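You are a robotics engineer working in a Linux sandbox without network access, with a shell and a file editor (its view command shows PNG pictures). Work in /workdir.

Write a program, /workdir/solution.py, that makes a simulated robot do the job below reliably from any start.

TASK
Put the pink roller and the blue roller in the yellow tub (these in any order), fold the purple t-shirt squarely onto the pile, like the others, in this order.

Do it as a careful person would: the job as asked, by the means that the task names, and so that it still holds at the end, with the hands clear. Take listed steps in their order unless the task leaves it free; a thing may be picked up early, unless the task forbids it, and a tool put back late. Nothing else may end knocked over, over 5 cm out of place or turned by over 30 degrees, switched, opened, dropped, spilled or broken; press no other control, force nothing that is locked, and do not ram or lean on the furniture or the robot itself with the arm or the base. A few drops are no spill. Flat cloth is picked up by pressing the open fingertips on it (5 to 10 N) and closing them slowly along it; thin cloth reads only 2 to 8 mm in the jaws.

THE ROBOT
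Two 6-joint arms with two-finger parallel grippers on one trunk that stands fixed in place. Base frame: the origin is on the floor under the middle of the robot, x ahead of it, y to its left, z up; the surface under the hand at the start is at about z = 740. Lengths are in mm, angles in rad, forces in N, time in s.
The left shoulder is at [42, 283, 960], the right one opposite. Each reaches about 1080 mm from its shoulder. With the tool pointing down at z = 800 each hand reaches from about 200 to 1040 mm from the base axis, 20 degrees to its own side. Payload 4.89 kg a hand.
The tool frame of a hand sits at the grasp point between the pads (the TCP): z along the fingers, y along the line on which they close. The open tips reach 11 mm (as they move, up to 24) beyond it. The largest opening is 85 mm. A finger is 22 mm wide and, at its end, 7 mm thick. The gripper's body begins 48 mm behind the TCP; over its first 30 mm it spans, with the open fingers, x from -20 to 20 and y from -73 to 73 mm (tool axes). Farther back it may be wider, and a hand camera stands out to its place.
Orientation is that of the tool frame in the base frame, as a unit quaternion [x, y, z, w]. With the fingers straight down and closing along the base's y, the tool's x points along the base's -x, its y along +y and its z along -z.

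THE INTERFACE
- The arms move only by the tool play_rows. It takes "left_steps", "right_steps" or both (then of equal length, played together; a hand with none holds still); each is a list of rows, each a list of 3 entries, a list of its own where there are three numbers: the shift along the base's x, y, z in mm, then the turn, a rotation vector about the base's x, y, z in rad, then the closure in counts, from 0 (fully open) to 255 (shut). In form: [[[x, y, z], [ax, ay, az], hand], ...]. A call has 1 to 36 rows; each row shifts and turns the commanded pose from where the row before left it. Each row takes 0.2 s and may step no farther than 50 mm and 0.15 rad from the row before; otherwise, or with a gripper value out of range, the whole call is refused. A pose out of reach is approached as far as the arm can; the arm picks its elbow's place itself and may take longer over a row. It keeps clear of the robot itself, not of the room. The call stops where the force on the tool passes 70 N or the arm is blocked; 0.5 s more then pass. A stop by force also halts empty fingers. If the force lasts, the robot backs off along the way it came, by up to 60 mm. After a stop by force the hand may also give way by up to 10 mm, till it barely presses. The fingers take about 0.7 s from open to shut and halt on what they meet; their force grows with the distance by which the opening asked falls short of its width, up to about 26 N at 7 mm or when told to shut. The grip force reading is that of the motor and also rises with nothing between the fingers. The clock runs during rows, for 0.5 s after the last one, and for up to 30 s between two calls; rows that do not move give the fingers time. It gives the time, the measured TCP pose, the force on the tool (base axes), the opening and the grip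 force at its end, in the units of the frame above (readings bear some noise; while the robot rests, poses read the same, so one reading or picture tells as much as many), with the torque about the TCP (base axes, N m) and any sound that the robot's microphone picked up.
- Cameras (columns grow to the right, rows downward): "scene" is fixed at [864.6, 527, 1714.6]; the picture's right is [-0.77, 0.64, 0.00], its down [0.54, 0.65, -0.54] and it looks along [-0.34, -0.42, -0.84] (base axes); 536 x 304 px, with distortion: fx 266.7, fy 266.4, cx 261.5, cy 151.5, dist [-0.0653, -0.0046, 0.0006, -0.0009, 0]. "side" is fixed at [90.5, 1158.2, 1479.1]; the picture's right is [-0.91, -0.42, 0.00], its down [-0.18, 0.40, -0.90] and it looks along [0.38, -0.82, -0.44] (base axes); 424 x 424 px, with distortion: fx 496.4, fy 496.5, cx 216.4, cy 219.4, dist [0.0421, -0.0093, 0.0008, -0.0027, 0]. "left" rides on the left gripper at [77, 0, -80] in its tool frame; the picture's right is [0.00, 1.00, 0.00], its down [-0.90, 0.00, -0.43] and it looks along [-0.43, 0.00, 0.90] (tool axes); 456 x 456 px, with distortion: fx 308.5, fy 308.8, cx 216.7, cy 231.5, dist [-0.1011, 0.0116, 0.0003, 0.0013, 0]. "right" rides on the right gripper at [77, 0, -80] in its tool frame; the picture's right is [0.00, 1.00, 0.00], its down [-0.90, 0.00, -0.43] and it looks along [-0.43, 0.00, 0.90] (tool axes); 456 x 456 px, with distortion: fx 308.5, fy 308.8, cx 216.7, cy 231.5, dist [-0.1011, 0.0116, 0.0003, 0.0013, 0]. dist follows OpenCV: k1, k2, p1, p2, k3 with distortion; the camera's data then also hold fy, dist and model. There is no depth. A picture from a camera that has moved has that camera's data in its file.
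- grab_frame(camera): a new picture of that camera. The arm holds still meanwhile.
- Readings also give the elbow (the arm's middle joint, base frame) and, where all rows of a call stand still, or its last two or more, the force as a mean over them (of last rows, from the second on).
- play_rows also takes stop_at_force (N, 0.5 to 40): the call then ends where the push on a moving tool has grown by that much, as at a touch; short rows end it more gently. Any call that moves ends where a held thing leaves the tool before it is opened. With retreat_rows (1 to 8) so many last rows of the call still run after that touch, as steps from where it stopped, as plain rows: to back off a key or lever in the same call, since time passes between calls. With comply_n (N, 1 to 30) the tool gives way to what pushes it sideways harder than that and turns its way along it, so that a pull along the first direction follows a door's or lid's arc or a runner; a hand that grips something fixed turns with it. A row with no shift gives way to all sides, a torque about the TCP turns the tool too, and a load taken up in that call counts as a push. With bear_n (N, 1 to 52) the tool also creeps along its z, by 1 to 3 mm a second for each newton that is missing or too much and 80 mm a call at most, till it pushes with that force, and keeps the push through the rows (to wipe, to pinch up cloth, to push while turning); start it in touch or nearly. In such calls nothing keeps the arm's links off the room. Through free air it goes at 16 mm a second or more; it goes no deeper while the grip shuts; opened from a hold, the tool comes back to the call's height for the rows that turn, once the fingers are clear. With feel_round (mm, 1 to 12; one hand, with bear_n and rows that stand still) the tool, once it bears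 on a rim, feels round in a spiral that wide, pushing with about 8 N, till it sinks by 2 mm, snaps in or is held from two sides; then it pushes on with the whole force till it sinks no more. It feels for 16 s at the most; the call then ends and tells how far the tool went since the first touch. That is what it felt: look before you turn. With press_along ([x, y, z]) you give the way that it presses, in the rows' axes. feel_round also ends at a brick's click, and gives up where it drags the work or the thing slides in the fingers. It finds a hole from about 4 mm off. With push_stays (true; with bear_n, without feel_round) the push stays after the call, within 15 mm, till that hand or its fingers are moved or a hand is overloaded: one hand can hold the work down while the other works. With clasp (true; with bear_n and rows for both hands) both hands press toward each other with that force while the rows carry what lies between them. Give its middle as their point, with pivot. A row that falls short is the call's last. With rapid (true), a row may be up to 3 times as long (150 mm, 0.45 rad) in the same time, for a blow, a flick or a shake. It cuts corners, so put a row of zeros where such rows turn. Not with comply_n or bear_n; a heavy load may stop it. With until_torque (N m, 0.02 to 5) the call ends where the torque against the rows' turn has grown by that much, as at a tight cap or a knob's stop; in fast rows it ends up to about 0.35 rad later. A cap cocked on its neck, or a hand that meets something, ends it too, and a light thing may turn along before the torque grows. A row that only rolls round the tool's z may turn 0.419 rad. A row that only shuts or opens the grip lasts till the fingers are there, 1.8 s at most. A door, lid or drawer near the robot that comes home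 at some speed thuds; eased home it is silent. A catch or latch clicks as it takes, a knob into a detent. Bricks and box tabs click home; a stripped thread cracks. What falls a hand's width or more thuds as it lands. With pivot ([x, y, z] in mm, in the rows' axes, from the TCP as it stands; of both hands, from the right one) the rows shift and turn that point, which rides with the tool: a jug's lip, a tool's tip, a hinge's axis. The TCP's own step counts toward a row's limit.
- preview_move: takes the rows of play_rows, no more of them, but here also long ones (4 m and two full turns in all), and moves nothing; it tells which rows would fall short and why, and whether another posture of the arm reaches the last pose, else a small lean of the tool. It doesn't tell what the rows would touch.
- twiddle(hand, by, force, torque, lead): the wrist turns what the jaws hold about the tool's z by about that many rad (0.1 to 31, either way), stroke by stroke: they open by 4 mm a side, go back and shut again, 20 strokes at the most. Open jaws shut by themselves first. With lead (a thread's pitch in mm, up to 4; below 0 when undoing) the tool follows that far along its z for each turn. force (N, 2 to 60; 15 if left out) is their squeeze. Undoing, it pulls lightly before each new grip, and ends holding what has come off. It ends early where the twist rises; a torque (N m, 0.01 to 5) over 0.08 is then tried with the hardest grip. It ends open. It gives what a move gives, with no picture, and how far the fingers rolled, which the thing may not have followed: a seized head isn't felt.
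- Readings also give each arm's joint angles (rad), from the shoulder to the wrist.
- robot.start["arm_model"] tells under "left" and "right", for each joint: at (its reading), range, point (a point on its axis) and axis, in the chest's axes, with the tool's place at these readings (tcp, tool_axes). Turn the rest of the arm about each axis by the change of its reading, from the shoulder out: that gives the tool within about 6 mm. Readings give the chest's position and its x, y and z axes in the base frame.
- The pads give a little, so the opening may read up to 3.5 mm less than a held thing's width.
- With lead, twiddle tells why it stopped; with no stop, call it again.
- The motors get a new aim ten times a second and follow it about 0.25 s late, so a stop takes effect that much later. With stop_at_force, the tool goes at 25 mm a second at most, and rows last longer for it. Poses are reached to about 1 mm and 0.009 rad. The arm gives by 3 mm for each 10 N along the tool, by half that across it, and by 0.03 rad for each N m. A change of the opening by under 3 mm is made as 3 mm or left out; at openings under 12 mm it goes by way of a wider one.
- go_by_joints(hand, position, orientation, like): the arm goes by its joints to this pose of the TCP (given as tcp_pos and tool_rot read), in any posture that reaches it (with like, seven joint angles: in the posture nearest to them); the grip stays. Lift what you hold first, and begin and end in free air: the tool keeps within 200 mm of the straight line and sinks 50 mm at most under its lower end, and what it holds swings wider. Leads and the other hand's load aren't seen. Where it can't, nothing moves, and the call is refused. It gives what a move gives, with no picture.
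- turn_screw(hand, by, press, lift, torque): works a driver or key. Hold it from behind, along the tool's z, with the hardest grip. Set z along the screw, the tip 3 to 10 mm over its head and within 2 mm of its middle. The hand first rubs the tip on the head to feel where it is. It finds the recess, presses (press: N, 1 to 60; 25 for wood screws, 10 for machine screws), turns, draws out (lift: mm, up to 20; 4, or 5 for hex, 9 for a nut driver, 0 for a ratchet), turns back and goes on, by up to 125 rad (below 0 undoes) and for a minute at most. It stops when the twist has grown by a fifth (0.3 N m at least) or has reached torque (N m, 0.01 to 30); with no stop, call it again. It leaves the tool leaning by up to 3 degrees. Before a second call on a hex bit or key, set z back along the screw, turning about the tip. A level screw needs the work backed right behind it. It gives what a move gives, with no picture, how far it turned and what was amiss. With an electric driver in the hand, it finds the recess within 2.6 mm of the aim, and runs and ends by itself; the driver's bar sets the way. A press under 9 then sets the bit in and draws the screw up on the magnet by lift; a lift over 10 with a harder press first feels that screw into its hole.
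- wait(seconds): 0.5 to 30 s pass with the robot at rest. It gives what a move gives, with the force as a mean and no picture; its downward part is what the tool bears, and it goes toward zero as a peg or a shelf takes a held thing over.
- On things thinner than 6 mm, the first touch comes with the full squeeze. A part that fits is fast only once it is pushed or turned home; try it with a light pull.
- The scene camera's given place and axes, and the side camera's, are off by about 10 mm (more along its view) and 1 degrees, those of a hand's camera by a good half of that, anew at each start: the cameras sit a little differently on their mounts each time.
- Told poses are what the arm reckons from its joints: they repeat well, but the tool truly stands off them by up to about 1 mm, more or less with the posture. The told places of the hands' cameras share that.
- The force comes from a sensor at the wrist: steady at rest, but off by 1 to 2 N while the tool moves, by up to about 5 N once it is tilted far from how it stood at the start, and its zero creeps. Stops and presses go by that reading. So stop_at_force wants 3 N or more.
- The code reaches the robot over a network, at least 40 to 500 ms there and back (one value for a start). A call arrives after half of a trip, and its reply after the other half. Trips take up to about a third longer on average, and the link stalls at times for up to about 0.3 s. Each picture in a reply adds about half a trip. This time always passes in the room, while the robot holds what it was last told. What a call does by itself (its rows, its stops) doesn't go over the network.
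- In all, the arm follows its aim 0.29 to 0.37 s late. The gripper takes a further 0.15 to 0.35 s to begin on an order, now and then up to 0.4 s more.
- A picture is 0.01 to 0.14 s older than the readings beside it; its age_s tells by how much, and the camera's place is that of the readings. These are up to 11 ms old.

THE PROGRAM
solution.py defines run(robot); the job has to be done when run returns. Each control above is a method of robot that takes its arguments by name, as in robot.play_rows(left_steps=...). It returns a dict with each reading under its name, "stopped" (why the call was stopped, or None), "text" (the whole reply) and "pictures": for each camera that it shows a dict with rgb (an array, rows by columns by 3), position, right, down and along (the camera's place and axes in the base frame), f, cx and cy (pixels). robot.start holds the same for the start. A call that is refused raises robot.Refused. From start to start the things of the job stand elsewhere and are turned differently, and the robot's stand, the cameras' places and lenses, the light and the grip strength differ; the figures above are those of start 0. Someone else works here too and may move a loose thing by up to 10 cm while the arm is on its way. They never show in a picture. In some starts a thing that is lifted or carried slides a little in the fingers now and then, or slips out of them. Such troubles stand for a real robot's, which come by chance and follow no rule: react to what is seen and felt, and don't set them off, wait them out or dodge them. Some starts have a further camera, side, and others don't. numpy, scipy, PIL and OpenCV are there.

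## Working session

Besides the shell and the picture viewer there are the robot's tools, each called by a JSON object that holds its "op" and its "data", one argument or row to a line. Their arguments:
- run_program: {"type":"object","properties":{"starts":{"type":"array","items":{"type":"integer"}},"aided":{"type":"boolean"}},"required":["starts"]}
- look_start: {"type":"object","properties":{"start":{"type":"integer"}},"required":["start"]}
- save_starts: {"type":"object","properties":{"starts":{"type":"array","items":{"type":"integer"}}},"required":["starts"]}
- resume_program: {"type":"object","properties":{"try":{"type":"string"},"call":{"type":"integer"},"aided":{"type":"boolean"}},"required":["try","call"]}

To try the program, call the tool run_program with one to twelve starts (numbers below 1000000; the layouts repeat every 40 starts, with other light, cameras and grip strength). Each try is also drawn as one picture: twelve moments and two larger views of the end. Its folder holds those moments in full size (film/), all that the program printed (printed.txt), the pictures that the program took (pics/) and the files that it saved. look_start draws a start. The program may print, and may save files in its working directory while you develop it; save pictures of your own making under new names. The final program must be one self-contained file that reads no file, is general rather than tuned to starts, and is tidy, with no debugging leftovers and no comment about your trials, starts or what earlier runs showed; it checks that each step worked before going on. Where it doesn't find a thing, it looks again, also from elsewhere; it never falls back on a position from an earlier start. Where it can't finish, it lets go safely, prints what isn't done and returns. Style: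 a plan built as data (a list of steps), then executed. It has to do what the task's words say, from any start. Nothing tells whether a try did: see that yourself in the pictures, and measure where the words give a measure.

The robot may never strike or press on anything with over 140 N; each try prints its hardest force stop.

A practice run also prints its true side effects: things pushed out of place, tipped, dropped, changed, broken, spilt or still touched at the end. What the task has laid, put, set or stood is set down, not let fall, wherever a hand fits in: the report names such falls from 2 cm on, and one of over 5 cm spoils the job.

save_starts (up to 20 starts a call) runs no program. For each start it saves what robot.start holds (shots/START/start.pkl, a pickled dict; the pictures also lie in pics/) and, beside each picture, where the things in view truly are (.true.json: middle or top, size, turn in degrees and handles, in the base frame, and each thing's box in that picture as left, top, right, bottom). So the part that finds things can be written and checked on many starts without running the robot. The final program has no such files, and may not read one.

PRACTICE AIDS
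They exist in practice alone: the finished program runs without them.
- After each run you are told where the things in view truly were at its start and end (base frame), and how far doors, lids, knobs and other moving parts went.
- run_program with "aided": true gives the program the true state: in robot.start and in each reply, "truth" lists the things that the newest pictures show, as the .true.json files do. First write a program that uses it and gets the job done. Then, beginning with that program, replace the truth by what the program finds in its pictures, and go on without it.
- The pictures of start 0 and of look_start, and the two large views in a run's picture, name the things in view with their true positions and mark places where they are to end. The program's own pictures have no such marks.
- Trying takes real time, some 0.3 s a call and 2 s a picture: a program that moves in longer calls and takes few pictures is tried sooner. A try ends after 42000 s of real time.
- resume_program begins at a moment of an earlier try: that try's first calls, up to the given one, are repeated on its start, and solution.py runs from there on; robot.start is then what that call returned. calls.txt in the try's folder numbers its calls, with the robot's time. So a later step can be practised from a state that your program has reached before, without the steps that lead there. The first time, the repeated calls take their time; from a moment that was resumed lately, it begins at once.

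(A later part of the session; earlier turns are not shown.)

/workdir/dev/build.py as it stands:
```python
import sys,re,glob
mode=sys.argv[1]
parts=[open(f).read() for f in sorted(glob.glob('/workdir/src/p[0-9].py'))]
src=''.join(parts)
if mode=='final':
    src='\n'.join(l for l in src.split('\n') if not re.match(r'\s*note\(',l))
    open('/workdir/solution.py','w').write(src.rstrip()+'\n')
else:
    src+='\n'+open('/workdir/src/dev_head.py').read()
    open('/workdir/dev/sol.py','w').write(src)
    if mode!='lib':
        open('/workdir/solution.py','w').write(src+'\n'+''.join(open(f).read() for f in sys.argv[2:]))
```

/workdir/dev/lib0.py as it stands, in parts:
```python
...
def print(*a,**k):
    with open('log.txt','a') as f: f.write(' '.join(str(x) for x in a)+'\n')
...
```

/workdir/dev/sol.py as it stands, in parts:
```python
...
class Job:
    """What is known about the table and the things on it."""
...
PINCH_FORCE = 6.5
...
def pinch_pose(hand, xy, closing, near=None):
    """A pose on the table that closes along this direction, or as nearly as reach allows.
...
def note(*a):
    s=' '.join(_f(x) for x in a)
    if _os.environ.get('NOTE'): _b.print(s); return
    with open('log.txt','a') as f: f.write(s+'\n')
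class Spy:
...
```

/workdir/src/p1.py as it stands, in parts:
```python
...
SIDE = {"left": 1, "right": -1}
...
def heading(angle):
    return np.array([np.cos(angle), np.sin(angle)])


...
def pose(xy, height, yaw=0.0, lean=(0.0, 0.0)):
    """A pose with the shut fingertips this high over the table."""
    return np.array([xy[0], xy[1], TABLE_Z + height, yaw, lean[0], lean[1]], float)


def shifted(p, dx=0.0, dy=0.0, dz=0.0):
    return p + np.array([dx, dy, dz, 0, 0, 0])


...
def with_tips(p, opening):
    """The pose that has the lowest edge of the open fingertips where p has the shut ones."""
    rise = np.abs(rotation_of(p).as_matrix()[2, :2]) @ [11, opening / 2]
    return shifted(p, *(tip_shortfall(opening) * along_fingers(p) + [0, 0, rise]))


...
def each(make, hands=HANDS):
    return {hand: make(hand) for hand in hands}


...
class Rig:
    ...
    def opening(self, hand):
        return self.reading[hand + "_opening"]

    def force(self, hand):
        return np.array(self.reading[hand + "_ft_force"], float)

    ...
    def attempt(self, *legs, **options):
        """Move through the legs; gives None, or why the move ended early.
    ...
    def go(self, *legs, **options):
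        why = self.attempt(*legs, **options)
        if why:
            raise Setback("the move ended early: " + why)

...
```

{"op": "run_program", "data": {
  "starts": [36,4,21,34,15,37,31,26,27],
  "aided": true
}}

```text
start 36: the program ran to its end; ended at 331 s after 189 calls; force stops 0; side effects: none; picture: runs/019_start36/film.png
truly, at the start (base frame, mm): pink roller middle [427.0, -172.0, 756.0], turned 173.0 degrees; roller tub top [349.0, -368.0, 744.0], turned -110.0 degrees; blue roller middle [355.0, -212.0, 756.0], turned 39.0 degrees; purple pyjama t-shirt middle [603.0, 422.0, 770.0], its own corners (two of the hem, then the upper outer ends) [[706.0, 380.0, 746.0], [558.0, 324.0, 746.0], [593.0, 361.0, 759.0], [671.0, 468.0, 745.0]], the middle of its top edge [524.0, 424.0, 745.0], 22% lying open; white laundry basket middle [607.0, 403.0, 770.0], turned 12.0 degrees; folded pink t-shirt middle [578.0, -481.0, 771.0], turned -89.0 degrees; folded green t-shirt middle [586.0, -476.0, 750.0], turned -91.0 degrees
truly, at the end (base frame, mm): pink roller middle [354.0, -340.0, 761.0], turned 70.0 degrees; roller tub top [350.0, -368.0, 744.0], turned -110.0 degrees; blue roller middle [339.0, -394.0, 761.0], turned -110.0 degrees; purple pyjama t-shirt middle [603.0, 422.0, 770.0], its own corners (two of the hem, then the upper outer ends) [[706.0, 380.0, 746.0], [558.0, 324.0, 746.0], [593.0, 361.0, 759.0], [671.0, 468.0, 745.0]], the middle of its top edge [524.0, 424.0, 745.0], 22% lying open; yellow tub middle [350.0, -368.0, 765.0], turned -110.0 degrees; folded pink t-shirt middle [580.0, -476.0, 771.0], turned -91.0 degrees; folded green t-shirt middle [584.0, -480.0, 750.0], turned -91.0 degrees;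 white laundry basket middle [607.0, 403.0, 770.0], turned 12.0 degrees; white globe bulb middle [598.0, 664.0, 777.0], turned 90.0 degrees; grey bulb tray middle [518.0, 697.0, 751.0], turned -90.0 degrees

start 4: the program ran to its end; ended at 286 s after 166 calls; force stops 2, the hardest at 177 N; side effects: none; picture: runs/019_start4/film.png
truly, at the start (base frame, mm): pink roller middle [361.0, -221.0, 756.0], turned 16.0 degrees; blue roller middle [341.0, -334.0, 756.0], turned -32.0 degrees; purple pyjama t-shirt middle [594.0, 336.0, 770.0], its own corners (two of the hem, then the upper outer ends) [[684.0, 269.0, 746.0], [526.0, 253.0, 746.0], [569.0, 280.0, 759.0], [672.0, 363.0, 745.0]], the middle of its top edge [520.0, 359.0, 745.0], 22% lying open; folded pink t-shirt middle [578.0, -581.0, 771.0], turned -89.0 degrees; folded green t-shirt middle [586.0, -576.0, 750.0], turned -91.0 degrees; white laundry basket middle [593.0, 317.0, 770.0], turned -4.0 degrees; yellow tub middle [369.0, -515.0, 765.0], turned -88.0 degrees
truly, at the end (base frame, mm): pink roller middle [365.0, -540.0, 760.0], turned 91.0 degrees; roller tub top [369.0, -515.0, 744.0], turned -88.0 degrees; blue roller middle [364.0, -492.0, 761.0], turned -88.0 degrees; purple pyjama t-shirt middle [594.0, 336.0, 770.0], its own corners (two of the hem, then the upper outer ends) [[684.0, 269.0, 746.0], [526.0, 253.0, 746.0], [569.0, 280.0, 759.0], [672.0, 363.0, 745.0]], the middle of its top edge [520.0, 359.0, 745.0], 22% lying open; yellow tub middle [369.0, -515.0, 765.0], turned -88.0 degrees; folded pink t-shirt middle [580.0, -579.0, 771.0], turned -91.0 degrees; white laundry basket middle [593.0, 317.0, 770.0], turned -4.0 degrees; white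 globe bulb middle [598.0, 564.0, 777.0], turned 90.0 degrees; folded green t-shirt middle [586.0, -584.0, 750.0], turned -91.0 degrees; grey bulb tray middle [518.0, 597.0, 751.0], turned -90.0 degrees

start 21: the program ran to its end; ended at 254 s after 155 calls; force stops 1, the hardest at 76 N; side effects: none; picture: runs/019_start21/film.png
truly, at the start (base frame, mm): pink roller middle [484.0, -149.0, 756.0], turned -166.0 degrees; roller tub top [376.0, -348.0, 744.0], turned -81.0 degrees; blue roller middle [476.0, -69.0, 756.0], turned 101.0 degrees; purple pyjama t-shirt middle [611.0, 468.0, 770.0], its own corners (two of the hem, then the upper outer ends) [[721.0, 451.0, 746.0], [589.0, 363.0, 746.0], [615.0, 407.0, 759.0], [667.0, 528.0, 745.0]], the middle of its top edge [534.0, 454.0, 745.0], 22% lying open; white laundry basket middle [619.0, 451.0, 770.0], turned 24.0 degrees; folded pink t-shirt middle [628.0, -431.0, 771.0], turned -89.0 degrees; folded green t-shirt middle [636.0, -426.0, 750.0], turned -91.0 degrees
truly, at the end (base frame, mm): pink roller middle [377.0, -379.0, 761.0], turned -81.0 degrees; roller tub top [376.0, -350.0, 744.0], turned -82.0 degrees; blue roller middle [368.0, -321.0, 761.0], turned 99.0 degrees; purple pyjama t-shirt middle [611.0, 468.0, 770.0], its own corners (two of the hem, then the upper outer ends) [[721.0, 451.0, 746.0], [589.0, 363.0, 746.0], [615.0, 407.0, 759.0], [667.0, 528.0, 745.0]], the middle of its top edge [534.0, 454.0, 745.0], 22% lying open; yellow tub middle [376.0, -350.0, 765.0], turned -82.0 degrees; folded pink t-shirt middle [629.0, -431.0, 771.0], turned -91.0 degrees; white laundry basket middle [619.0, 451.0, 770.0], turned 24.0 degrees; folded green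 t-shirt middle [633.0, -435.0, 750.0], turned -91.0 degrees; white globe bulb middle [488.0, 714.0, 777.0], turned 90.0 degrees; white globe bulb middle [648.0, 714.0, 777.0], turned 90.0 degrees; white globe bulb middle [488.0, 780.0, 777.0], turned 90.0 degrees

start 34: the program ran to its end; ended at 323 s after 185 calls; force stops 1, the hardest at 113 N; side effects: none; picture: runs/019_start34/film.png
truly, at the start (base frame, mm): pink roller middle [535.0, -377.0, 756.0], turned 11.0 degrees; roller tub top [407.0, -627.0, 744.0], turned -102.0 degrees; blue roller middle [466.0, -380.0, 756.0], turned -145.0 degrees; purple pyjama t-shirt middle [718.0, 260.0, 770.0], its own corners (two of the hem, then the upper outer ends) [[813.0, 200.0, 746.0], [657.0, 171.0, 746.0], [698.0, 201.0, 759.0], [793.0, 293.0, 745.0]], the middle of its top edge [641.0, 276.0, 745.0], 22% lying open; yellow tub middle [407.0, -627.0, 765.0], turned -102.0 degrees; white laundry basket middle [718.0, 241.0, 770.0], turned 2.0 degrees; folded pink t-shirt middle [678.0, -681.0, 771.0], turned -89.0 degrees; folded green t-shirt middle [687.0, -676.0, 750.0], turned -91.0 degrees
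truly, at the end (base frame, mm): pink roller middle [414.0, -601.0, 761.0], turned 78.0 degrees; roller tub top [407.0, -627.0, 744.0], turned -102.0 degrees; blue roller middle [400.0, -656.0, 761.0], turned -102.0 degrees; purple pyjama t-shirt middle [718.0, 260.0, 770.0], its own corners (two of the hem, then the upper outer ends) [[813.0, 200.0, 746.0], [657.0, 171.0, 746.0], [698.0, 201.0, 759.0], [793.0, 293.0, 745.0]], the middle of its top edge [641.0, 276.0, 745.0], 22% lying open; white globe bulb middle [538.0, 464.0, 777.0], turned 90.0 degrees; yellow tub middle [407.0, -627.0, 765.0], turned -102.0 degrees; white globe bulb middle [618.0, 464.0, 777.0], turned 90.0 degrees; white globe bulb middle [698.0, 464.0, 777.0], turned 90.0 degrees; grey bulb tray middle [618.0, 497.0, 751.0], turned -90.0 degrees; folded pink t-shirt middle [679.0, -679.0, 771.0], turned -91.0 degrees; white laundry basket middle [718.0, 241.0, 770.0], turned 2.0 degrees; folded green t-shirt middle [685.0, -684.0, 750.0], turned -91.0 degrees; white globe bulb middle [698.0, 530.0, 777.0], turned 90.0 degrees

start 15: the program ran to its end; ended at 312 s after 191 calls; force stops 0; side effects: none; picture: runs/019_start15/film.png
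truly, at the start (base frame, mm): pink roller middle [610.0, -217.0, 756.0], turned -30.0 degrees; roller tub top [539.0, -451.0, 744.0], turned -103.0 degrees; blue roller middle [550.0, -310.0, 756.0], turned 3.0 degrees; purple pyjama t-shirt middle [751.0, 326.0, 770.0], its own corners (two of the hem, then the upper outer ends) [[854.0, 282.0, 746.0], [705.0, 229.0, 746.0], [740.0, 265.0, 759.0], [820.0, 370.0, 745.0]], the middle of its top edge [673.0, 330.0, 745.0], 22% lying open; white laundry basket middle [755.0, 307.0, 770.0], turned 10.0 degrees; yellow tub middle [539.0, -451.0, 765.0], turned -103.0 degrees; folded pink t-shirt middle [778.0, -581.0, 771.0], turned -89.0 degrees; folded green t-shirt middle [786.0, -576.0, 750.0], turned -91.0 degrees; white globe bulb middle [638.0, 564.0, 777.0], turned 90.0 degrees; white globe bulb middle [718.0, 564.0, 777.0], turned 90.0 degrees
truly, at the end (base frame, mm): pink roller middle [547.0, -407.0, 761.0], turned 78.0 degrees; roller tub top [539.0, -451.0, 744.0], turned -103.0 degrees; blue roller middle [531.0, -474.0, 760.0], turned 78.0 degrees; purple pyjama t-shirt middle [751.0, 326.0, 770.0], its own corners (two of the hem, then the upper outer ends) [[854.0, 282.0, 746.0], [705.0, 229.0, 746.0], [740.0, 265.0, 759.0], [820.0, 370.0, 745.0]], the middle of its top edge [673.0, 330.0, 745.0], 22% lying open; yellow tub middle [539.0, -451.0, 765.0], turned -103.0 degrees; white globe bulb middle [638.0, 564.0, 777.0], turned 90.0 degrees; white globe bulb middle [718.0, 564.0, 777.0], turned 90.0 degrees; white laundry basket middle [755.0, 307.0, 770.0], turned 10.0 degrees; white globe bulb middle [638.0, 630.0, 777.0], turned 90.0 degrees; folded pink t-shirt middle [779.0, -581.0,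 771.0], turned -91.0 degrees; folded green t-shirt middle [785.0, -586.0, 750.0], turned -91.0 degrees; white globe bulb middle [718.0, 630.0, 777.0], turned 90.0 degrees

start 37: the program ran to its end; ended at 297 s after 183 calls; force stops 0; side effects: none; picture: runs/019_start37/film.png
truly, at the start (base frame, mm): pink roller middle [700.0, -100.0, 756.0], turned 41.0 degrees; roller tub top [589.0, -359.0, 744.0], turned -76.0 degrees; blue roller middle [634.0, -109.0, 756.0], turned 148.0 degrees; purple pyjama t-shirt middle [781.0, 507.0, 770.0], its own corners (two of the hem, then the upper outer ends) [[873.0, 444.0, 746.0], [717.0, 421.0, 746.0], [759.0, 450.0, 759.0], [858.0, 537.0, 745.0]], the middle of its top edge [706.0, 527.0, 745.0], 22% lying open; white laundry basket middle [781.0, 488.0, 770.0], turned -1.0 degrees; yellow tub middle [589.0, -359.0, 765.0], turned -76.0 degrees; white globe bulb middle [688.0, 714.0, 777.0], turned 90.0 degrees; white globe bulb middle [768.0, 714.0, 777.0], turned 90.0 degrees; white globe bulb middle [848.0, 714.0, 777.0], turned 90.0 degrees; grey bulb tray middle [768.0, 747.0, 751.0], turned -90.0 degrees; folded pink t-shirt middle [828.0, -431.0, 771.0], turned -89.0 degrees; folded green t-shirt middle [836.0, -426.0, 750.0], turned -91.0 degrees
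truly, at the end (base frame, mm): pink roller middle [594.0, -394.0, 761.0], turned -76.0 degrees; roller tub top [589.0, -360.0, 744.0], turned -76.0 degrees; blue roller middle [580.0, -328.0, 761.0], turned 104.0 degrees; purple pyjama t-shirt middle [781.0, 507.0, 770.0], its own corners (two of the hem, then the upper outer ends) [[873.0, 444.0, 746.0], [717.0, 421.0, 746.0], [759.0, 450.0, 759.0], [858.0, 537.0, 745.0]], the middle of its top edge [706.0, 527.0, 745.0], 22% lying open; yellow tub middle [589.0, -360.0, 765.0], turned -76.0 degrees; white laundry basket middle [781.0, 488.0, 770.0], turned -1.0 degrees; white globe bulb middle [688.0, 714.0, 777.0], turned 90.0 degrees; folded pink t-shirt middle [831.0, -428.0, 771.0], turned -91.0 degrees; folded green t-shirt middle [834.0, -433.0, 750.0], turned -91.0 degrees

start 31: the program ran to its end; ended at 261 s after 174 calls; force stops 0; side effects: none; picture: runs/019_start31/film.png
truly, at the start (base frame, mm): pink roller middle [642.0, -224.0, 756.0], turned 8.0 degrees; roller tub top [601.0, -536.0, 744.0], turned -68.0 degrees; blue roller middle [728.0, -357.0, 756.0], turned 149.0 degrees; purple pyjama t-shirt middle [881.0, 332.0, 770.0], its own corners (two of the hem, then the upper outer ends) [[987.0, 297.0, 746.0], [843.0, 231.0, 746.0], [875.0, 270.0, 759.0], [945.0, 382.0, 745.0]], the middle of its top edge [802.0, 329.0, 745.0], 22% lying open; yellow tub middle [601.0, -536.0, 765.0], turned -68.0 degrees; folded pink t-shirt middle [878.0, -580.0, 771.0], turned -89.0 degrees; white laundry basket middle [886.0, 314.0, 770.0], turned 16.0 degrees; folded green t-shirt middle [887.0, -576.0, 750.0], turned -91.0 degrees
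truly, at the end (base frame, mm): pink roller middle [609.0, -567.0, 761.0], turned -68.0 degrees; roller tub top [601.0, -536.0, 744.0], turned -68.0 degrees; blue roller middle [586.0, -511.0, 761.0], turned 112.0 degrees; purple pyjama t-shirt middle [881.0, 332.0, 770.0], its own corners (two of the hem, then the upper outer ends) [[987.0, 297.0, 746.0], [843.0, 231.0, 746.0], [875.0, 270.0, 759.0], [945.0, 382.0, 745.0]], the middle of its top edge [802.0, 329.0, 745.0], 22% lying open; yellow tub middle [601.0, -536.0, 765.0], turned -68.0 degrees; white globe bulb middle [738.0, 564.0, 777.0], turned 90.0 degrees; white globe bulb middle [738.0, 630.0, 777.0], turned 90.0 degrees; white globe bulb middle [818.0, 564.0, 777.0], turned 90.0 degrees

start 26: the program ran to its end; ended at 283 s after 187 calls; force stops 0; side effects: pyjama pile was pushed out of place; picture: runs/019_start26/film.png
truly, at the start (base frame, mm): pink roller middle [721.0, -170.0, 756.0], turned -176.0 degrees; roller tub top [705.0, -420.0, 744.0], turned -88.0 degrees; blue roller middle [688.0, -289.0, 756.0], turned -4.0 degrees; purple pyjama t-shirt middle [912.0, 382.0, 770.0], its own corners (two of the hem, then the upper outer ends) [[1003.0, 318.0, 746.0], [846.0, 298.0, 746.0], [888.0, 325.0, 759.0], [989.0, 411.0, 745.0]], the middle of its top edge [836.0, 403.0, 745.0], 22% lying open; yellow tub middle [705.0, -420.0, 765.0], turned -88.0 degrees
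truly, at the end (base frame, mm): pink roller middle [700.0, -446.0, 761.0], turned 90.0 degrees; roller tub top [705.0, -420.0, 744.0], turned -88.0 degrees; blue roller middle [699.0, -391.0, 761.0], turned 92.0 degrees; purple pyjama t-shirt middle [912.0, 382.0, 770.0], its own corners (two of the hem, then the upper outer ends) [[1003.0, 318.0, 746.0], [846.0, 298.0, 746.0], [888.0, 325.0, 759.0], [989.0, 411.0, 745.0]], the middle of its top edge [836.0, 403.0, 745.0], 22% lying open; yellow tub middle [705.0, -420.0, 765.0], turned -88.0 degrees; white globe bulb middle [788.0, 614.0, 777.0], turned 90.0 degrees

start 27: the program ran to its end; ended at 296 s after 182 calls; force stops 0; side effects: pyjama pile was pushed out of place; picture: runs/019_start27/film.png
truly, at the start (base frame, mm): pink roller middle [702.0, -270.0, 756.0], turned 174.0 degrees; roller tub top [682.0, -600.0, 744.0], turned -81.0 degrees; blue roller middle [748.0, -358.0, 756.0], turned 158.0 degrees; purple pyjama t-shirt middle [911.0, 274.0, 770.0], its own corners (two of the hem, then the upper outer ends) [[981.0, 187.0, 746.0], [824.0, 210.0, 746.0], [873.0, 225.0, 759.0], [993.0, 281.0, 745.0]], the middle of its top edge [844.0, 314.0, 745.0], 22% lying open; yellow tub middle [682.0, -600.0, 765.0], turned -81.0 degrees
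truly, at the end (base frame, mm): pink roller middle [682.0, -630.0, 761.0], turned -81.0 degrees; roller tub top [682.0, -600.0, 744.0], turned -81.0 degrees; blue roller middle [672.0, -572.0, 761.0], turned 99.0 degrees; purple pyjama t-shirt middle [911.0, 274.0, 770.0], its own corners (two of the hem, then the upper outer ends) [[981.0, 187.0, 746.0], [824.0, 210.0, 746.0], [873.0, 225.0, 759.0], [993.0, 281.0, 745.0]], the middle of its top edge [844.0, 314.0, 745.0], 22% lying open; yellow tub middle [682.0, -600.0, 765.0], turned -81.0 degrees; white globe bulb middle [788.0, 514.0, 777.0], turned 90.0 degrees; white globe bulb middle [788.0, 580.0, 777.0], turned 90.0 degrees
```

```bash
cd /workdir && for s in 36 4 21 34 15 37 31 26 27; do echo "=== $s"; grep -v "TRUTH\|picture\|calibrated" runs/019_start$s/log.txt | grep -B2 "SETB\|CRASH" | cut -c1-360; grep "^middle\|^edge" runs/019_start$s/log.txt | cut -c1-40; done
```

```text
=== 36
edge 195 wall -643 tub ([349 -363] 1.22 
middle 20 20 36
=== 4
#64 t=100.4 rows=1 real=81 l:[330 158 762] F[-1.2 0.6 8.6] o=40.7 r:[398 -115 762] F[-0.4 -0.6 6.7] o=40.5  
#65 t=102.6 rows=2 real=83 l:[330 158 764] F[0.1 -0.5 0.8] o=0.0 r:[398 -115 764] F[0 0.3 -0.5] o=0.0  stopped in row 2 (left hand): the force on the tool passed its limit a
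SETBACK spread_out the move ended early: stopped in row 2 (left hand): the force on the tool passed its limit at 101 N (the readings are from after the stop); the commanded pose is now the measured one
--
#78 t=124.0 rows=1 real=99 r:[334 -284 762] F[-1.8 0.4 9.9] o=40.0  
#79 t=126.3 rows=2 real=101 r:[332 -283 764] F[0.6 -0.2 -1.6] o=0.0  stopped in row 2 (right hand): the force on the tool passed its limit 
SETBACK fold_side the move ended early: stopped in row 2 (right hand): the force on the tool passed its limit at 177 N (the readings are from after the stop); the commanded pose is now the measured one
edge 196 wall -752 tub ([368 -508] -1.54
middle -31 -140 -31
=== 21
#85 t=129.8 rows=1 real=108 r:[382 -218 762] F[-1.2 -0.2 7.3] o=40.8  
#86 t=131.7 rows=2 real=110 r:[382 -218 764] F[-0.7 -0.2 2.2] o=0.0  stopped in row 2 (right hand): the held thing left the tool; the comma
SETBACK fold_side the move ended early: stopped in row 2 (right hand): the held thing left the tool; the commanded pose is now the measured one
--
#98 t=146.9 rows=1 real=123 l:[380 284 762] F[-0.3 0.2 3.4] o=40.4  
#99 t=149.1 rows=2 real=125 l:[380 283 764] F[0.4 -0.3 1.7] o=0.0  stopped in row 2 (left hand): the force on the tool passed its limit a
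SETBACK fold_side the move ended early: stopped in row 2 (left hand): the force on the tool passed its limit at 76 N (the readings are from after the stop); the commanded pose is now the measured one
edge 246 wall -597 tub ([377 -347] -1.42
middle 32 32 68
=== 34
#148 t=242.8 rows=1 real=194 l:[357 -22 762] F[-0.4 0.8 7.8] o=50.9 r:[359 -187 761] F[-0.4 -0.8 6] o=50.6  
#149 t=245.1 rows=2 real=196 l:[357 -22 764] F[-0.2 0 1.5] o=0.0 r:[359 -187 764] F[-0.5 -1.1 3.9] o=0.0  stopped in row 2 (right hand): the force on the tool passed its limit 
SETBACK fold_in_half the move ended early: stopped in row 2 (right hand): the force on the tool passed its limit at 113 N (the readings are from after the stop); the commanded pose is now the measured one
edge 296 wall -847 tub ([411 -610] 1.35 
middle -105 -246 -105
=== 15
edge 395 wall -748 tub ([539 -442] 1.34 
middle -54 -70 -54
=== 37
#64 t=99.2 rows=1 real=84 l:[581 212 762] F[-1.4 0.6 6.7] o=40.0 r:[649 -58 762] F[0 -0.8 5] o=40.0  
#65 t=101.3 rows=2 real=85 l:[580 212 764] F[0 0.5 1.9] o=0.0 r:[649 -59 764] F[0.2 0.1 1.1] o=0.0  stopped in row 2 (left hand): the held thing left the tool; the comman
SETBACK spread_out the move ended early: stopped in row 2 (left hand): the held thing left the tool; the commanded pose is now the measured one
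--
#166 t=264.8 rows=1 real=215 l:[525 104 761] F[-0.7 1 9.2] o=50.5 r:[523 -56 761] F[-0.2 -0.6 6.8] o=50.8  
#167 t=267.2 rows=2 real=217 l:[524 103 764] F[0.1 -0.2 0.7] o=0.0 r:[524 -57 764] F[-0.7 0.2 2] o=0.0  stopped in row 2 (right hand): the held thing left the tool; the comma
SETBACK lay_on_pile the move ended early: stopped in row 2 (right hand): the held thing left the tool; the commanded pose is now the measured one
edge 449 wall -598 tub ([589 -356] -1.34
middle 23 23 143
=== 31
fold left (276 114) [623 196] [623 -82 758 -8.88e-16 0 0.6]
#118 t=160.1 rows=12 real=133 l:[622 150 817] F[0.7 0.5 0.4] o=0.0  stopped in row 3 (left hand): the held thing left the tool; the comman
SETBACK fold_side the move ended early: stopped in row 3 (left hand): the held thing left the tool; the commanded pose is now the measured one
edge 497 wall -755 tub ([604 -534] -1.19
middle -56 -149 -56
=== 26
#178 t=267.5 rows=15 real=224 l:[898 23 802] F[0.4 -0.1 -0.4] o=30.0 r:[604 -429 1095] F[0.6 -0.4 0.6] o=85.1  
#179 t=270.2 rows=2 real=226 l:[899 23 765] F[0.2 0.1 1.4] o=30.0 {stop_at_force:10} stopped in row 2 (left hand): the force on the tool changed by as much
SETBACK return_pile the move ended early: stopped in row 2 (left hand): the force on the tool changed by as much as was asked; the commanded pose now lies on the row's line, as far along as the tool got
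edge 546 wall -699 tub ([699 -423] -1.53
middle 0 -46 19
=== 27
side 1 110 170 [170 438]
#126 t=194.1 rows=25 real=162 l:[613 297 1097] F[0.2 0.8 -0.4] o=84.9 r:[976 19 888] F[0.2 -0.7 -0.5] o=40.0   right hand out of reach, approached as far as the arm can: row 22 (row 22: joint 6 at its end (1 is at the shoulder); short by 14.0 mm and 0.105 rad)
SETBACK fold_side the move ended early: out of reach
--
#166 t=264.8 rows=1 real=219 l:[569 -37 761] F[-0.7 1.1 3.4] o=50.5 r:[571 -198 761] F[0.1 -1 3.3] o=49.9  
#167 t=266.9 rows=2 real=220 l:[569 -38 764] F[0.1 0.9 0.8] o=0.0 r:[570 -198 764] F[1.3 -0.3 1.6] o=0.0  stopped in row 2 (left hand): the held thing left the tool; the comman
SETBACK lay_on_pile the move ended early: stopped in row 2 (left hand): the held thing left the tool; the commanded pose is now the measured one
--
#173 t=280.3 rows=15 real=230 l:[908 35 804] F[0.2 -0.2 0.9] o=45.0 r:[606 -547 1094] F[0.9 -0.4 0.3] o=85.2  
#174 t=283.2 rows=2 real=232 l:[909 34 764] F[-1.1 -0.1 2.7] o=45.0 {stop_at_force:10} stopped in row 2 (left hand): the force on the tool changed by as much
SETBACK return_pile the move ended early: stopped in row 2 (left hand): the force on the tool changed by as much as was asked; the commanded pose now lies on the row's line, as far along as the tool got
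edge 549 wall -798 tub ([683 -590] -1.41
middle -118 -218 -118
```

```bash
cd /workdir && grep -h "rows=2 " runs/016_start*/log.txt | grep -o "o=[0-9]\.[0-9]" | sort | uniq -c | tr '\n' ' '; echo; grep -h "stopped" runs/016_start*/log.txt | grep -v "changed by" | cut -c1-250; grep -B8 -A2 "177 N" runs/019_start4/log.txt | cut -c1-200
cat > dev/x5.py <<'E'
def run(robot):
    robot=Spy(robot); job=Job(robot); rig=job.rig
    rs=np.random.RandomState(int(abs(robot.start['left_tcp_pos'][0])*10))
    rig.go(each(lambda h:pose((620,110*SIDE[h]-20),150)))
    for i in range(48):
        kind='ABCDEF'[i%6]; h='left'; opening=40
        spot=pinch_pose(h,np.array([rs.uniform(570,680),rs.uniform(0,90)]),heading(rs.uniform(1,2)))
        tips=lambda z:{h:with_tips(shifted(spot,dz=z),opening)}
        rig.attempt({**tips(15),'jaws':{h:opening},'right':pose((550,-300),250)})
        zero=rig.force(h)[2]; rig.attempt(tips(3),stop_at_force=12)
        for _ in range(7):
            push=rig.force(h)[2]-zero
            deeper=shifted(rig.aim[h],dz=-np.clip(0.3*(PINCH_FORCE-push),-4,3)-(1.0 if push<1.5 else 0))
            if 2<push<14: break
            rig.attempt({h:deeper})
        up=shifted(deeper,dz=1)
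        if kind=='A': why=rig.attempt({h:deeper},{h:up,'jaws':{h:0}})
        if kind=='B': why=rig.attempt({h:deeper},{h:up,'jaws':{h:3.4}})
        if kind=='C': why=rig.attempt({h:deeper},*[{h:up,'jaws':{h:j}} for j in (32,24,16,10,5,0)])
        if kind=='D': why=rig.attempt({h:deeper},{'jaws':{h:0}},bear_n=6.5)
        if kind=='E': why=rig.attempt({h:deeper},{h:up,'jaws':{h:0}},stop_at_force=25)
        if kind=='F': why=rig.attempt({h:deeper},{h:up,'jaws':{h:3.4}},stop_at_force=25)
        note('KIND',kind,rig.opening(h),rig.force(h)[2]-zero,(why or '')[30:90])
        rig.attempt({h:shifted(rig.aim[h],dz=10)})
E
python3 dev/build.py dev dev/x5.py
```

```text
      1 o=2.3       3 o=2.4       1 o=2.5       1 o=2.7       2 o=2.8       2 o=2.9       3 o=3.0       7 o=3.1       1 o=3.4       7 o=3.5       5 o=3.6       2 o=3.8       2 o=3.9       7 o=4.0       9 o=4.1       1 o=4.2       7 o=4.3       2 o=4.4       4 o=4.5       5 o=4.6       7 o=4.8       4 o=4.9       1 o=5.2       6 o=5.3       1 o=5.6       2 o=6.0       1 o=6.3 
LOOKED 4 196 -31
check 1 2 -1
side -1 276 170 [276 100]
#75 t=120.0 rows=11 real=96 l:[428 398 1093] F[-0.2 0.2 0.1] o=85.3 r:[333 -284 786] F[0.2 0.5 -0.2] o=39.6  
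#76 t=121.8 rows=1 real=97 r:[333 -284 765] F[0.1 0.4 0.2] o=39.6 {stop_at_force:12} 
#77 t=122.9 rows=1 real=98 r:[334 -284 763] F[0.6 0.2 0.5] o=39.6  
#78 t=124.0 rows=1 real=99 r:[334 -284 762] F[-1.8 0.4 9.9] o=40.0  
#79 t=126.3 rows=2 real=101 r:[332 -283 764] F[0.6 -0.2 -1.6] o=0.0  stopped in row 2 (right hand): the force on the tool passed its limit 
SETBACK fold_side the move ended early: stopped in row 2 (right hand): the force on the tool passed its limit at 177 N (the readings are from after the stop); the commanded pose is now the measured on
#80 t=128.6 rows=1 real=102 l:[428 399 1093] F[-0.4 -0.1 0.2] o=45.2 r:[333 -283 764] F[0.4 0.3 0.1] o=45.2  
#81 t=129.7 rows=1 real=103 l:[428 399 1093] F[-0.3 -0.1 0.3] o=45.2 r:[333 -283 764] F[0.3 0.4 -0.1] o=45.2  
```

{"op": "run_program", "data": {
  "starts": [4,44,21,36,76,61],
  "aided": true
}}

```text
start 4: the program ran to its end; ended at 445 s after 288 calls; force stops 0; side effects: none; picture: runs/020_start4/film.png
truly, at the start (base frame, mm): pink roller middle [361.0, -221.0, 756.0], turned 16.0 degrees; blue roller middle [341.0, -334.0, 756.0], turned -32.0 degrees; purple pyjama t-shirt middle [594.0, 336.0, 770.0], its own corners (two of the hem, then the upper outer ends) [[684.0, 269.0, 746.0], [526.0, 253.0, 746.0], [569.0, 280.0, 759.0], [672.0, 363.0, 745.0]], the middle of its top edge [520.0, 359.0, 745.0], 22% lying open; folded pink t-shirt middle [578.0, -581.0, 771.0], turned -89.0 degrees; folded green t-shirt middle [586.0, -576.0, 750.0], turned -91.0 degrees; white laundry basket middle [593.0, 317.0, 770.0], turned -4.0 degrees; yellow tub middle [369.0, -515.0, 765.0], turned -88.0 degrees
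truly, at the end (base frame, mm): pink roller middle [361.0, -221.0, 756.0], turned 16.0 degrees; blue roller middle [341.0, -334.0, 756.0], turned -32.0 degrees; purple pyjama t-shirt middle [594.0, 336.0, 770.0], its own corners (two of the hem, then the upper outer ends) [[684.0, 269.0, 746.0], [526.0, 253.0, 746.0], [569.0, 280.0, 759.0], [672.0, 363.0, 745.0]], the middle of its top edge [520.0, 359.0, 745.0], 22% lying open; white laundry basket middle [593.0, 317.0, 770.0], turned -4.0 degrees; folded pink t-shirt middle [578.0, -581.0, 771.0], turned -89.0 degrees; yellow tub middle [369.0, -515.0, 765.0], turned -88.0 degrees; folded green t-shirt middle [586.0, -576.0, 750.0], turned -91.0 degrees

start 44: the program ran to its end; ended at 421 s after 272 calls; force stops 0; side effects: none; picture: runs/020_start44/film.png
truly, at the start (base frame, mm): pink roller middle [361.0, -221.0, 756.0], turned 16.0 degrees; roller tub top [369.0, -515.0, 744.0], turned -88.0 degrees; blue roller middle [341.0, -334.0, 756.0], turned -32.0 degrees; purple pyjama t-shirt middle [594.0, 336.0, 770.0], its own corners (two of the hem, then the upper outer ends) [[684.0, 269.0, 746.0], [526.0, 253.0, 746.0], [569.0, 280.0, 759.0], [672.0, 363.0, 745.0]], the middle of its top edge [520.0, 359.0, 745.0], 22% lying open; white laundry basket middle [593.0, 317.0, 770.0], turned -4.0 degrees; folded pink t-shirt middle [578.0, -581.0, 771.0], turned -89.0 degrees; folded green t-shirt middle [586.0, -576.0, 750.0], turned -91.0 degrees; yellow tub middle [369.0, -515.0, 765.0], turned -88.0 degrees
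truly, at the end (base frame, mm): pink roller middle [361.0, -221.0, 756.0], turned 16.0 degrees; roller tub top [369.0, -515.0, 744.0], turned -88.0 degrees; blue roller middle [341.0, -334.0, 756.0], turned -32.0 degrees; purple pyjama t-shirt middle [594.0, 336.0, 770.0], its own corners (two of the hem, then the upper outer ends) [[684.0, 269.0, 746.0], [526.0, 253.0, 746.0], [569.0, 280.0, 759.0], [672.0, 363.0, 745.0]], the middle of its top edge [520.0, 359.0, 745.0], 22% lying open; white laundry basket middle [593.0, 317.0, 770.0], turned -4.0 degrees; folded pink t-shirt middle [578.0, -581.0, 771.0], turned -89.0 degrees; yellow tub middle [369.0, -515.0, 765.0], turned -88.0 degrees; folded green t-shirt middle [586.0, -576.0, 750.0], turned -91.0 degrees

start 21: the program ran to its end; ended at 399 s after 289 calls; force stops 0; side effects: none; picture: runs/020_start21/film.png
truly, at the start (base frame, mm): pink roller middle [484.0, -149.0, 756.0], turned -166.0 degrees; roller tub top [376.0, -348.0, 744.0], turned -81.0 degrees; blue roller middle [476.0, -69.0, 756.0], turned 101.0 degrees; purple pyjama t-shirt middle [611.0, 468.0, 770.0], its own corners (two of the hem, then the upper outer ends) [[721.0, 451.0, 746.0], [589.0, 363.0, 746.0], [615.0, 407.0, 759.0], [667.0, 528.0, 745.0]], the middle of its top edge [534.0, 454.0, 745.0], 22% lying open; white laundry basket middle [619.0, 451.0, 770.0], turned 24.0 degrees; folded pink t-shirt middle [628.0, -431.0, 771.0], turned -89.0 degrees; folded green t-shirt middle [636.0, -426.0, 750.0], turned -91.0 degrees
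truly, at the end (base frame, mm): pink roller middle [484.0, -149.0, 756.0], turned -166.0 degrees; roller tub top [376.0, -348.0, 744.0], turned -81.0 degrees; blue roller middle [476.0, -69.0, 756.0], turned 101.0 degrees; purple pyjama t-shirt middle [611.0, 468.0, 770.0], its own corners (two of the hem, then the upper outer ends) [[721.0, 451.0, 746.0], [589.0, 363.0, 746.0], [615.0, 407.0, 759.0], [667.0, 528.0, 745.0]], the middle of its top edge [534.0, 454.0, 745.0], 22% lying open; folded pink t-shirt middle [628.0, -431.0, 771.0], turned -89.0 degrees; folded green t-shirt middle [636.0, -426.0, 750.0], turned -91.0 degrees; yellow tub middle [376.0, -348.0, 765.0], turned -81.0 degrees; white laundry basket middle [619.0, 451.0, 770.0], turned 24.0 degrees

start 36: the program ran to its end; ended at 443 s after 280 calls; force stops 0; side effects: none; picture: runs/020_start36/film.png
truly, at the start (base frame, mm): pink roller middle [427.0, -172.0, 756.0], turned 173.0 degrees; roller tub top [349.0, -368.0, 744.0], turned -110.0 degrees; blue roller middle [355.0, -212.0, 756.0], turned 39.0 degrees; purple pyjama t-shirt middle [603.0, 422.0, 770.0], its own corners (two of the hem, then the upper outer ends) [[706.0, 380.0, 746.0], [558.0, 324.0, 746.0], [593.0, 361.0, 759.0], [671.0, 468.0, 745.0]], the middle of its top edge [524.0, 424.0, 745.0], 22% lying open; white laundry basket middle [607.0, 403.0, 770.0], turned 12.0 degrees; folded pink t-shirt middle [578.0, -481.0, 771.0], turned -89.0 degrees; folded green t-shirt middle [586.0, -476.0, 750.0], turned -91.0 degrees
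truly, at the end (base frame, mm): pink roller middle [427.0, -172.0, 756.0], turned 173.0 degrees; blue roller middle [355.0, -212.0, 756.0], turned 39.0 degrees; purple pyjama t-shirt middle [603.0, 422.0, 770.0], its own corners (two of the hem, then the upper outer ends) [[706.0, 380.0, 746.0], [558.0, 324.0, 746.0], [593.0, 361.0, 759.0], [671.0, 468.0, 745.0]], the middle of its top edge [524.0, 424.0, 745.0], 22% lying open; folded pink t-shirt middle [578.0, -481.0, 771.0], turned -89.0 degrees; folded green t-shirt middle [586.0, -476.0, 750.0], turned -91.0 degrees; yellow tub middle [349.0, -368.0, 765.0], turned -110.0 degrees; white laundry basket middle [607.0, 403.0, 770.0], turned 12.0 degrees

start 76: the program ran to its end; ended at 501 s after 282 calls; force stops 0; side effects: none; picture: runs/020_start76/film.png
truly, at the start (base frame, mm): pink roller middle [427.0, -172.0, 756.0], turned 173.0 degrees; roller tub top [349.0, -368.0, 744.0], turned -110.0 degrees; blue roller middle [355.0, -212.0, 756.0], turned 39.0 degrees; purple pyjama t-shirt middle [603.0, 422.0, 770.0], its own corners (two of the hem, then the upper outer ends) [[706.0, 380.0, 746.0], [558.0, 324.0, 746.0], [593.0, 361.0, 759.0], [671.0, 468.0, 745.0]], the middle of its top edge [524.0, 424.0, 745.0], 22% lying open; white laundry basket middle [607.0, 403.0, 770.0], turned 12.0 degrees; folded pink t-shirt middle [578.0, -481.0, 771.0], turned -89.0 degrees; folded green t-shirt middle [586.0, -476.0, 750.0], turned -91.0 degrees; yellow tub middle [349.0, -368.0, 765.0], turned -110.0 degrees
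truly, at the end (base frame, mm): pink roller middle [427.0, -172.0, 756.0], turned 173.0 degrees; blue roller middle [355.0, -212.0, 756.0], turned 39.0 degrees; purple pyjama t-shirt middle [603.0, 422.0, 770.0], its own corners (two of the hem, then the upper outer ends) [[706.0, 380.0, 746.0], [558.0, 324.0, 746.0], [593.0, 361.0, 759.0], [671.0, 468.0, 745.0]], the middle of its top edge [524.0, 424.0, 745.0], 22% lying open; folded pink t-shirt middle [578.0, -481.0, 771.0], turned -89.0 degrees; folded green t-shirt middle [586.0, -476.0, 750.0], turned -91.0 degrees; yellow tub middle [349.0, -368.0, 765.0], turned -110.0 degrees; white laundry basket middle [607.0, 403.0, 770.0], turned 12.0 degrees

start 61: the program ran to its end; ended at 489 s after 292 calls; force stops 0; side effects: none; picture: runs/020_start61/film.png
truly, at the start (base frame, mm): pink roller middle [484.0, -149.0, 756.0], turned -166.0 degrees; roller tub top [376.0, -348.0, 744.0], turned -81.0 degrees; blue roller middle [476.0, -69.0, 756.0], turned 101.0 degrees; purple pyjama t-shirt middle [611.0, 468.0, 770.0], its own corners (two of the hem, then the upper outer ends) [[721.0, 451.0, 746.0], [589.0, 363.0, 746.0], [615.0, 407.0, 759.0], [667.0, 528.0, 745.0]], the middle of its top edge [534.0, 454.0, 745.0], 22% lying open; white laundry basket middle [619.0, 451.0, 770.0], turned 24.0 degrees; yellow tub middle [376.0, -348.0, 765.0], turned -81.0 degrees
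truly, at the end (base frame, mm): pink roller middle [484.0, -149.0, 756.0], turned -166.0 degrees; roller tub top [376.0, -348.0, 744.0], turned -81.0 degrees; blue roller middle [476.0, -69.0, 756.0], turned 101.0 degrees; purple pyjama t-shirt middle [611.0, 468.0, 770.0], its own corners (two of the hem, then the upper outer ends) [[721.0, 451.0, 746.0], [589.0, 363.0, 746.0], [615.0, 407.0, 759.0], [667.0, 528.0, 745.0]], the middle of its top edge [534.0, 454.0, 745.0], 22% lying open; folded pink t-shirt middle [628.0, -431.0, 771.0], turned -89.0 degrees; folded green t-shirt middle [636.0, -426.0, 750.0], turned -91.0 degrees; yellow tub middle [376.0, -348.0, 765.0], turned -81.0 degrees; white laundry basket middle [619.0, 451.0, 770.0], turned 24.0 degrees
```

```bash
cd /workdir && python3 - <<'E'
import glob,collections,numpy as np
D=collections.defaultdict(list)
for f in sorted(glob.glob('runs/020_start*/log.txt')):
    for l in open(f):
        if l.startswith('KIND'):
            w=l.split(); D[w[1]].append((float(w[2]),float(w[3]),' '.join(w[4:])))
for k,v in D.items():
    print(k,len(v),'open',np.round(np.percentile([a[0] for a in v],[0,50,100]),1),'force',np.round(np.percentile([a[1] for a in v],[0,50,100]),1),collections.Counter(a[2] for a in v))
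E
grep -B3 "KIND [ACD]" runs/020_start4/log.txt | head -16 | cut -c1-160
```

```text
A 48 open [0.  0.  1.9] force [ 0.6  8.  28. ] Counter({'': 47, 'the held thing left the tool; the commanded pose is now the': 1})
B 48 open [0.  3.5 5.1] force [ 1.   8.3 11. ] Counter({'': 45, 'the held thing left the tool; the commanded pose is now the': 3})
C 48 open [ 0.  0. 24.] force [ 0.8  7.9 11. ] Counter({'': 44, 'the held thing left the tool; the commanded pose is now the': 4})
D 48 open [0. 0. 0.] force [0.3 6.2 8.5] Counter({'': 35, 'the held thing left the tool; the commanded pose is now the': 13})
E 48 open [0.  0.  9.5] force [0.1 7.8 9.7] Counter({'': 45, 'the held thing left the tool; the commanded pose is now the': 2, 'the force on the tool changed by as much as was asked; the c': 1})
F 48 open [0.  3.5 5.2] force [-0.5  8.1 14. ] Counter({'': 42, 'the force on the tool changed by as much as was asked; the c': 3, 'the held thing left the tool; the commanded pose is now the': 3})
#4 t=6.9 rows=1 real=5 l:[578 39 763] F[0.1 0.1 0.3] o=39.6  
#5 t=8.0 rows=1 real=6 l:[578 39 762] F[-2.2 0.7 6.5] o=40.0  
#6 t=9.9 rows=2 real=7 l:[578 38 764] F[-1.9 0.5 6.6] o=0.0  
KIND A 0 6.5 
--
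#16 t=23.5 rows=1 real=17 l:[616 38 763] F[-0.5 -0.2 0.7] o=40.0  
#17 t=24.6 rows=1 real=18 l:[617 37 762] F[-2.2 1 7.4] o=40.5  
#18 t=29.0 rows=7 real=21 l:[617 37 764] F[-1.1 -0.5 8.3] o=0.0  
KIND C 0 7.8 
--
#22 t=34.4 rows=1 real=25 l:[619 44 762] F[-0.1 -0.1 0.4] o=40.0  
#23 t=35.5 rows=1 real=26 l:[619 44 762] F[-1.9 0.7 5.2] o=40.0  
#24 t=38.0 rows=2 real=29 l:[619 44 764] F[-1.2 0 5.8] o=0.0 {bear_n:6.5} 
KIND D 0 6 
--
#42 t=62.2 rows=1 real=47 l:[610 34 762] F[-0.5 -0.3 1.3] o=40.5  
```

```bash
cd /workdir && for f in runs/016_start{41,44,47,52}/log.txt; do grep -B1 "rows=2 .*o=[0-9]\.[0-9]" $f | grep -v "^--" | cut -c1-150; done | head -70
```

```text
#61 t=99.9 rows=1 real=670 r:[725 8 768] F[0 -1.1 4.9] o=39.9 {stop_at_force:12} 
#62 t=101.6 rows=2 real=722 r:[725 8 769] F[-0.2 1.2 5.4] o=4.9  
#70 t=124.3 rows=12 real=1090 l:[783 233 1243] F[-0.5 0.1 -0.1] o=5.3 r:[784 -202 1245] F[0 -0.2 -0.9] o=4.9  
#71 t=127.2 rows=2 real=1140 l:[782 277 1243] F[-0.8 -2.1 -0.1] o=5.3 r:[784 -246 1246] F[0 1.8 -1.3] o=3.4 {stop_at_force:3} stopped in row 2 (left h
#81 t=143.4 rows=1 real=1305 l:[485 272 767] F[0.5 -0.7 9.5] o=41.4 {stop_at_force:12} 
#82 t=145.1 rows=2 real=1340 l:[485 272 769] F[-0.1 -0.8 11] o=4.6  
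#88 t=161.7 rows=1 real=1744 r:[642 -134 766] F[-0.6 -0.6 6.9] o=40.3 {stop_at_force:12} 
#89 t=163.8 rows=2 real=1781 r:[642 -133 768] F[0.3 0.6 6.7] o=4.9  
#101 t=189.1 rows=1 real=1981 r:[493 -230 766] F[-0.1 -0.3 5.6] o=40.7 {stop_at_force:12} 
#102 t=191.3 rows=2 real=2014 r:[494 -229 768] F[1.5 2.3 9.6] o=5.3  
#108 t=209.1 rows=1 real=2248 l:[557 119 766] F[-0.7 -0.4 6.3] o=40.3 {stop_at_force:12} 
#109 t=210.8 rows=2 real=2279 l:[558 119 768] F[0.8 -1.6 8.6] o=5.3  
#110 t=214.1 rows=13 real=2335 l:[783 229 1242] F[-0.2 0.3 -0.2] o=5.3 r:[784 -198 1242] F[0.1 -0.4 -0.8] o=4.9  
#111 t=216.9 rows=2 real=2378 l:[783 272 1242] F[-0.5 -1.7 0.2] o=5.3 r:[784 -240 1243] F[0.2 1.4 -1] o=4.9 {stop_at_force:3} stopped in row 2 (right 
#61 t=105.9 rows=1 real=725 r:[481 -15 770] F[-1.6 1 12] o=41.1 {stop_at_force:12} 
#62 t=107.8 rows=2 real=796 r:[482 -14 771] F[-2.3 2.2 9.5] o=4.8  
#68 t=125.2 rows=1 real=1102 l:[398 94 767] F[-0.9 -0.7 9.2] o=40.5 {stop_at_force:12} 
#69 t=127.7 rows=2 real=1167 l:[398 93 769] F[-0.8 -2.9 11] o=6.0  
#61 t=121.2 rows=1 real=801 r:[774 -20 767] F[-0.6 -0.4 8.2] o=40.5 {stop_at_force:12} 
#62 t=123.8 rows=2 real=888 r:[774 -20 769] F[-0.4 0.7 7.9] o=4.5  
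#68 t=142.3 rows=1 real=1272 l:[741 92 766] F[-0.7 0.5 3.8] o=40.0 {stop_at_force:12} 
#69 t=144.6 rows=2 real=1332 l:[741 92 768] F[0.7 -1.6 6] o=4.5  
#81 t=173.0 rows=1 real=1705 r:[545 -211 771] F[-0.5 -0.5 4.8] o=40.0 {stop_at_force:12} stopped in row 1 (right hand): the force on the tool changed 
#82 t=175.2 rows=2 real=1751 r:[545 -211 772] F[-0.2 0.2 5] o=2.5  
#89 t=194.7 rows=1 real=2010 l:[689 118 764] F[-1.3 0.5 5.2] o=40.5  
#90 t=198.1 rows=2 real=2068 l:[689 118 766] F[-1.2 0.1 6.5] o=4.0  
#102 t=226.5 rows=1 real=2338 l:[542 271 765] F[-1.4 -0.2 3.6] o=40.5 {stop_at_force:12} 
#103 t=229.0 rows=2 real=2378 l:[543 271 766] F[-0.4 -1.6 7.9] o=4.0  
#109 t=248.1 rows=1 real=2610 r:[721 -151 766] F[-0.4 -0.6 5.8] o=40.8 {stop_at_force:12} 
#110 t=250.4 rows=2 real=2637 r:[721 -150 768] F[-0.2 0.7 7.4] o=4.5  
#111 t=253.9 rows=12 real=2677 l:[830 227 1242] F[-0.1 -1 -0.7] o=4.0 r:[831 -197 1242] F[-1.7 0.4 -0.4] o=3.5  
#112 t=257.2 rows=2 real=2713 l:[830 272 1243] F[-0.3 -2.1 -0.5] o=4.0 r:[830 -243 1242] F[-1.1 2.5 0.2] o=3.5 {stop_at_force:3} stopped in row 2 (lef
#61 t=117.5 rows=1 real=772 r:[650 -11 768] F[-1.6 0 8.5] o=40.0 {stop_at_force:12} 
#62 t=119.5 rows=2 real=838 r:[650 -11 769] F[-0.7 0.2 6.3] o=2.4  
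#68 t=138.4 rows=1 real=1187 l:[596 123 766] F[-0.7 0.4 4.3] o=40.0 {stop_at_force:12} 
#69 t=140.8 rows=2 real=1243 l:[597 123 768] F[0.1 -1.9 6.9] o=3.6  
#81 t=168.3 rows=1 real=1574 r:[402 -228 768] F[-0.7 1.4 11] o=40.8 {stop_at_force:12} 
#82 t=170.3 rows=2 real=1604 r:[402 -228 770] F[1 2.1 10] o=4.8  
#90 t=193.5 rows=13 real=1958 l:[683 209 1243] F[0.6 -1.1 -1] o=4.1 r:[682 -206 1244] F[-1.1 0.3 -0.7] o=4.4  
#91 t=196.8 rows=2 real=2000 l:[682 257 1244] F[0.3 -3.1 -1.2] o=4.1 r:[683 -254 1244] F[-0.5 2.7 0.1] o=4.8 {stop_at_force:3} stopped in row 2 (right
#101 t=218.2 rows=1 real=2124 r:[401 -246 767] F[-1.2 0.9 9.3] o=40.5 {stop_at_force:12} 
#102 t=220.8 rows=2 real=2165 r:[402 -246 769] F[-0.6 2.8 12] o=4.8  
#108 t=239.1 rows=1 real=2443 l:[468 103 765] F[-0.4 -0.3 3.9] o=40.5 {stop_at_force:12} 
#109 t=241.2 rows=2 real=2470 l:[470 102 767] F[1 -2.5 7.5] o=4.1  
#110 t=244.8 rows=13 real=2517 l:[682 212 1243] F[-0.2 -1 -0.7] o=4.1 r:[682 -207 1243] F[0 0.2 -0.4] o=4.4  
#111 t=247.8 rows=2 real=2548 l:[682 251 1243] F[1.1 -2.7 -0.9] o=4.1 r:[682 -246 1243] F[0 2.7 0.1] o=4.4 {stop_at_force:3} stopped in row 2 (right h
```

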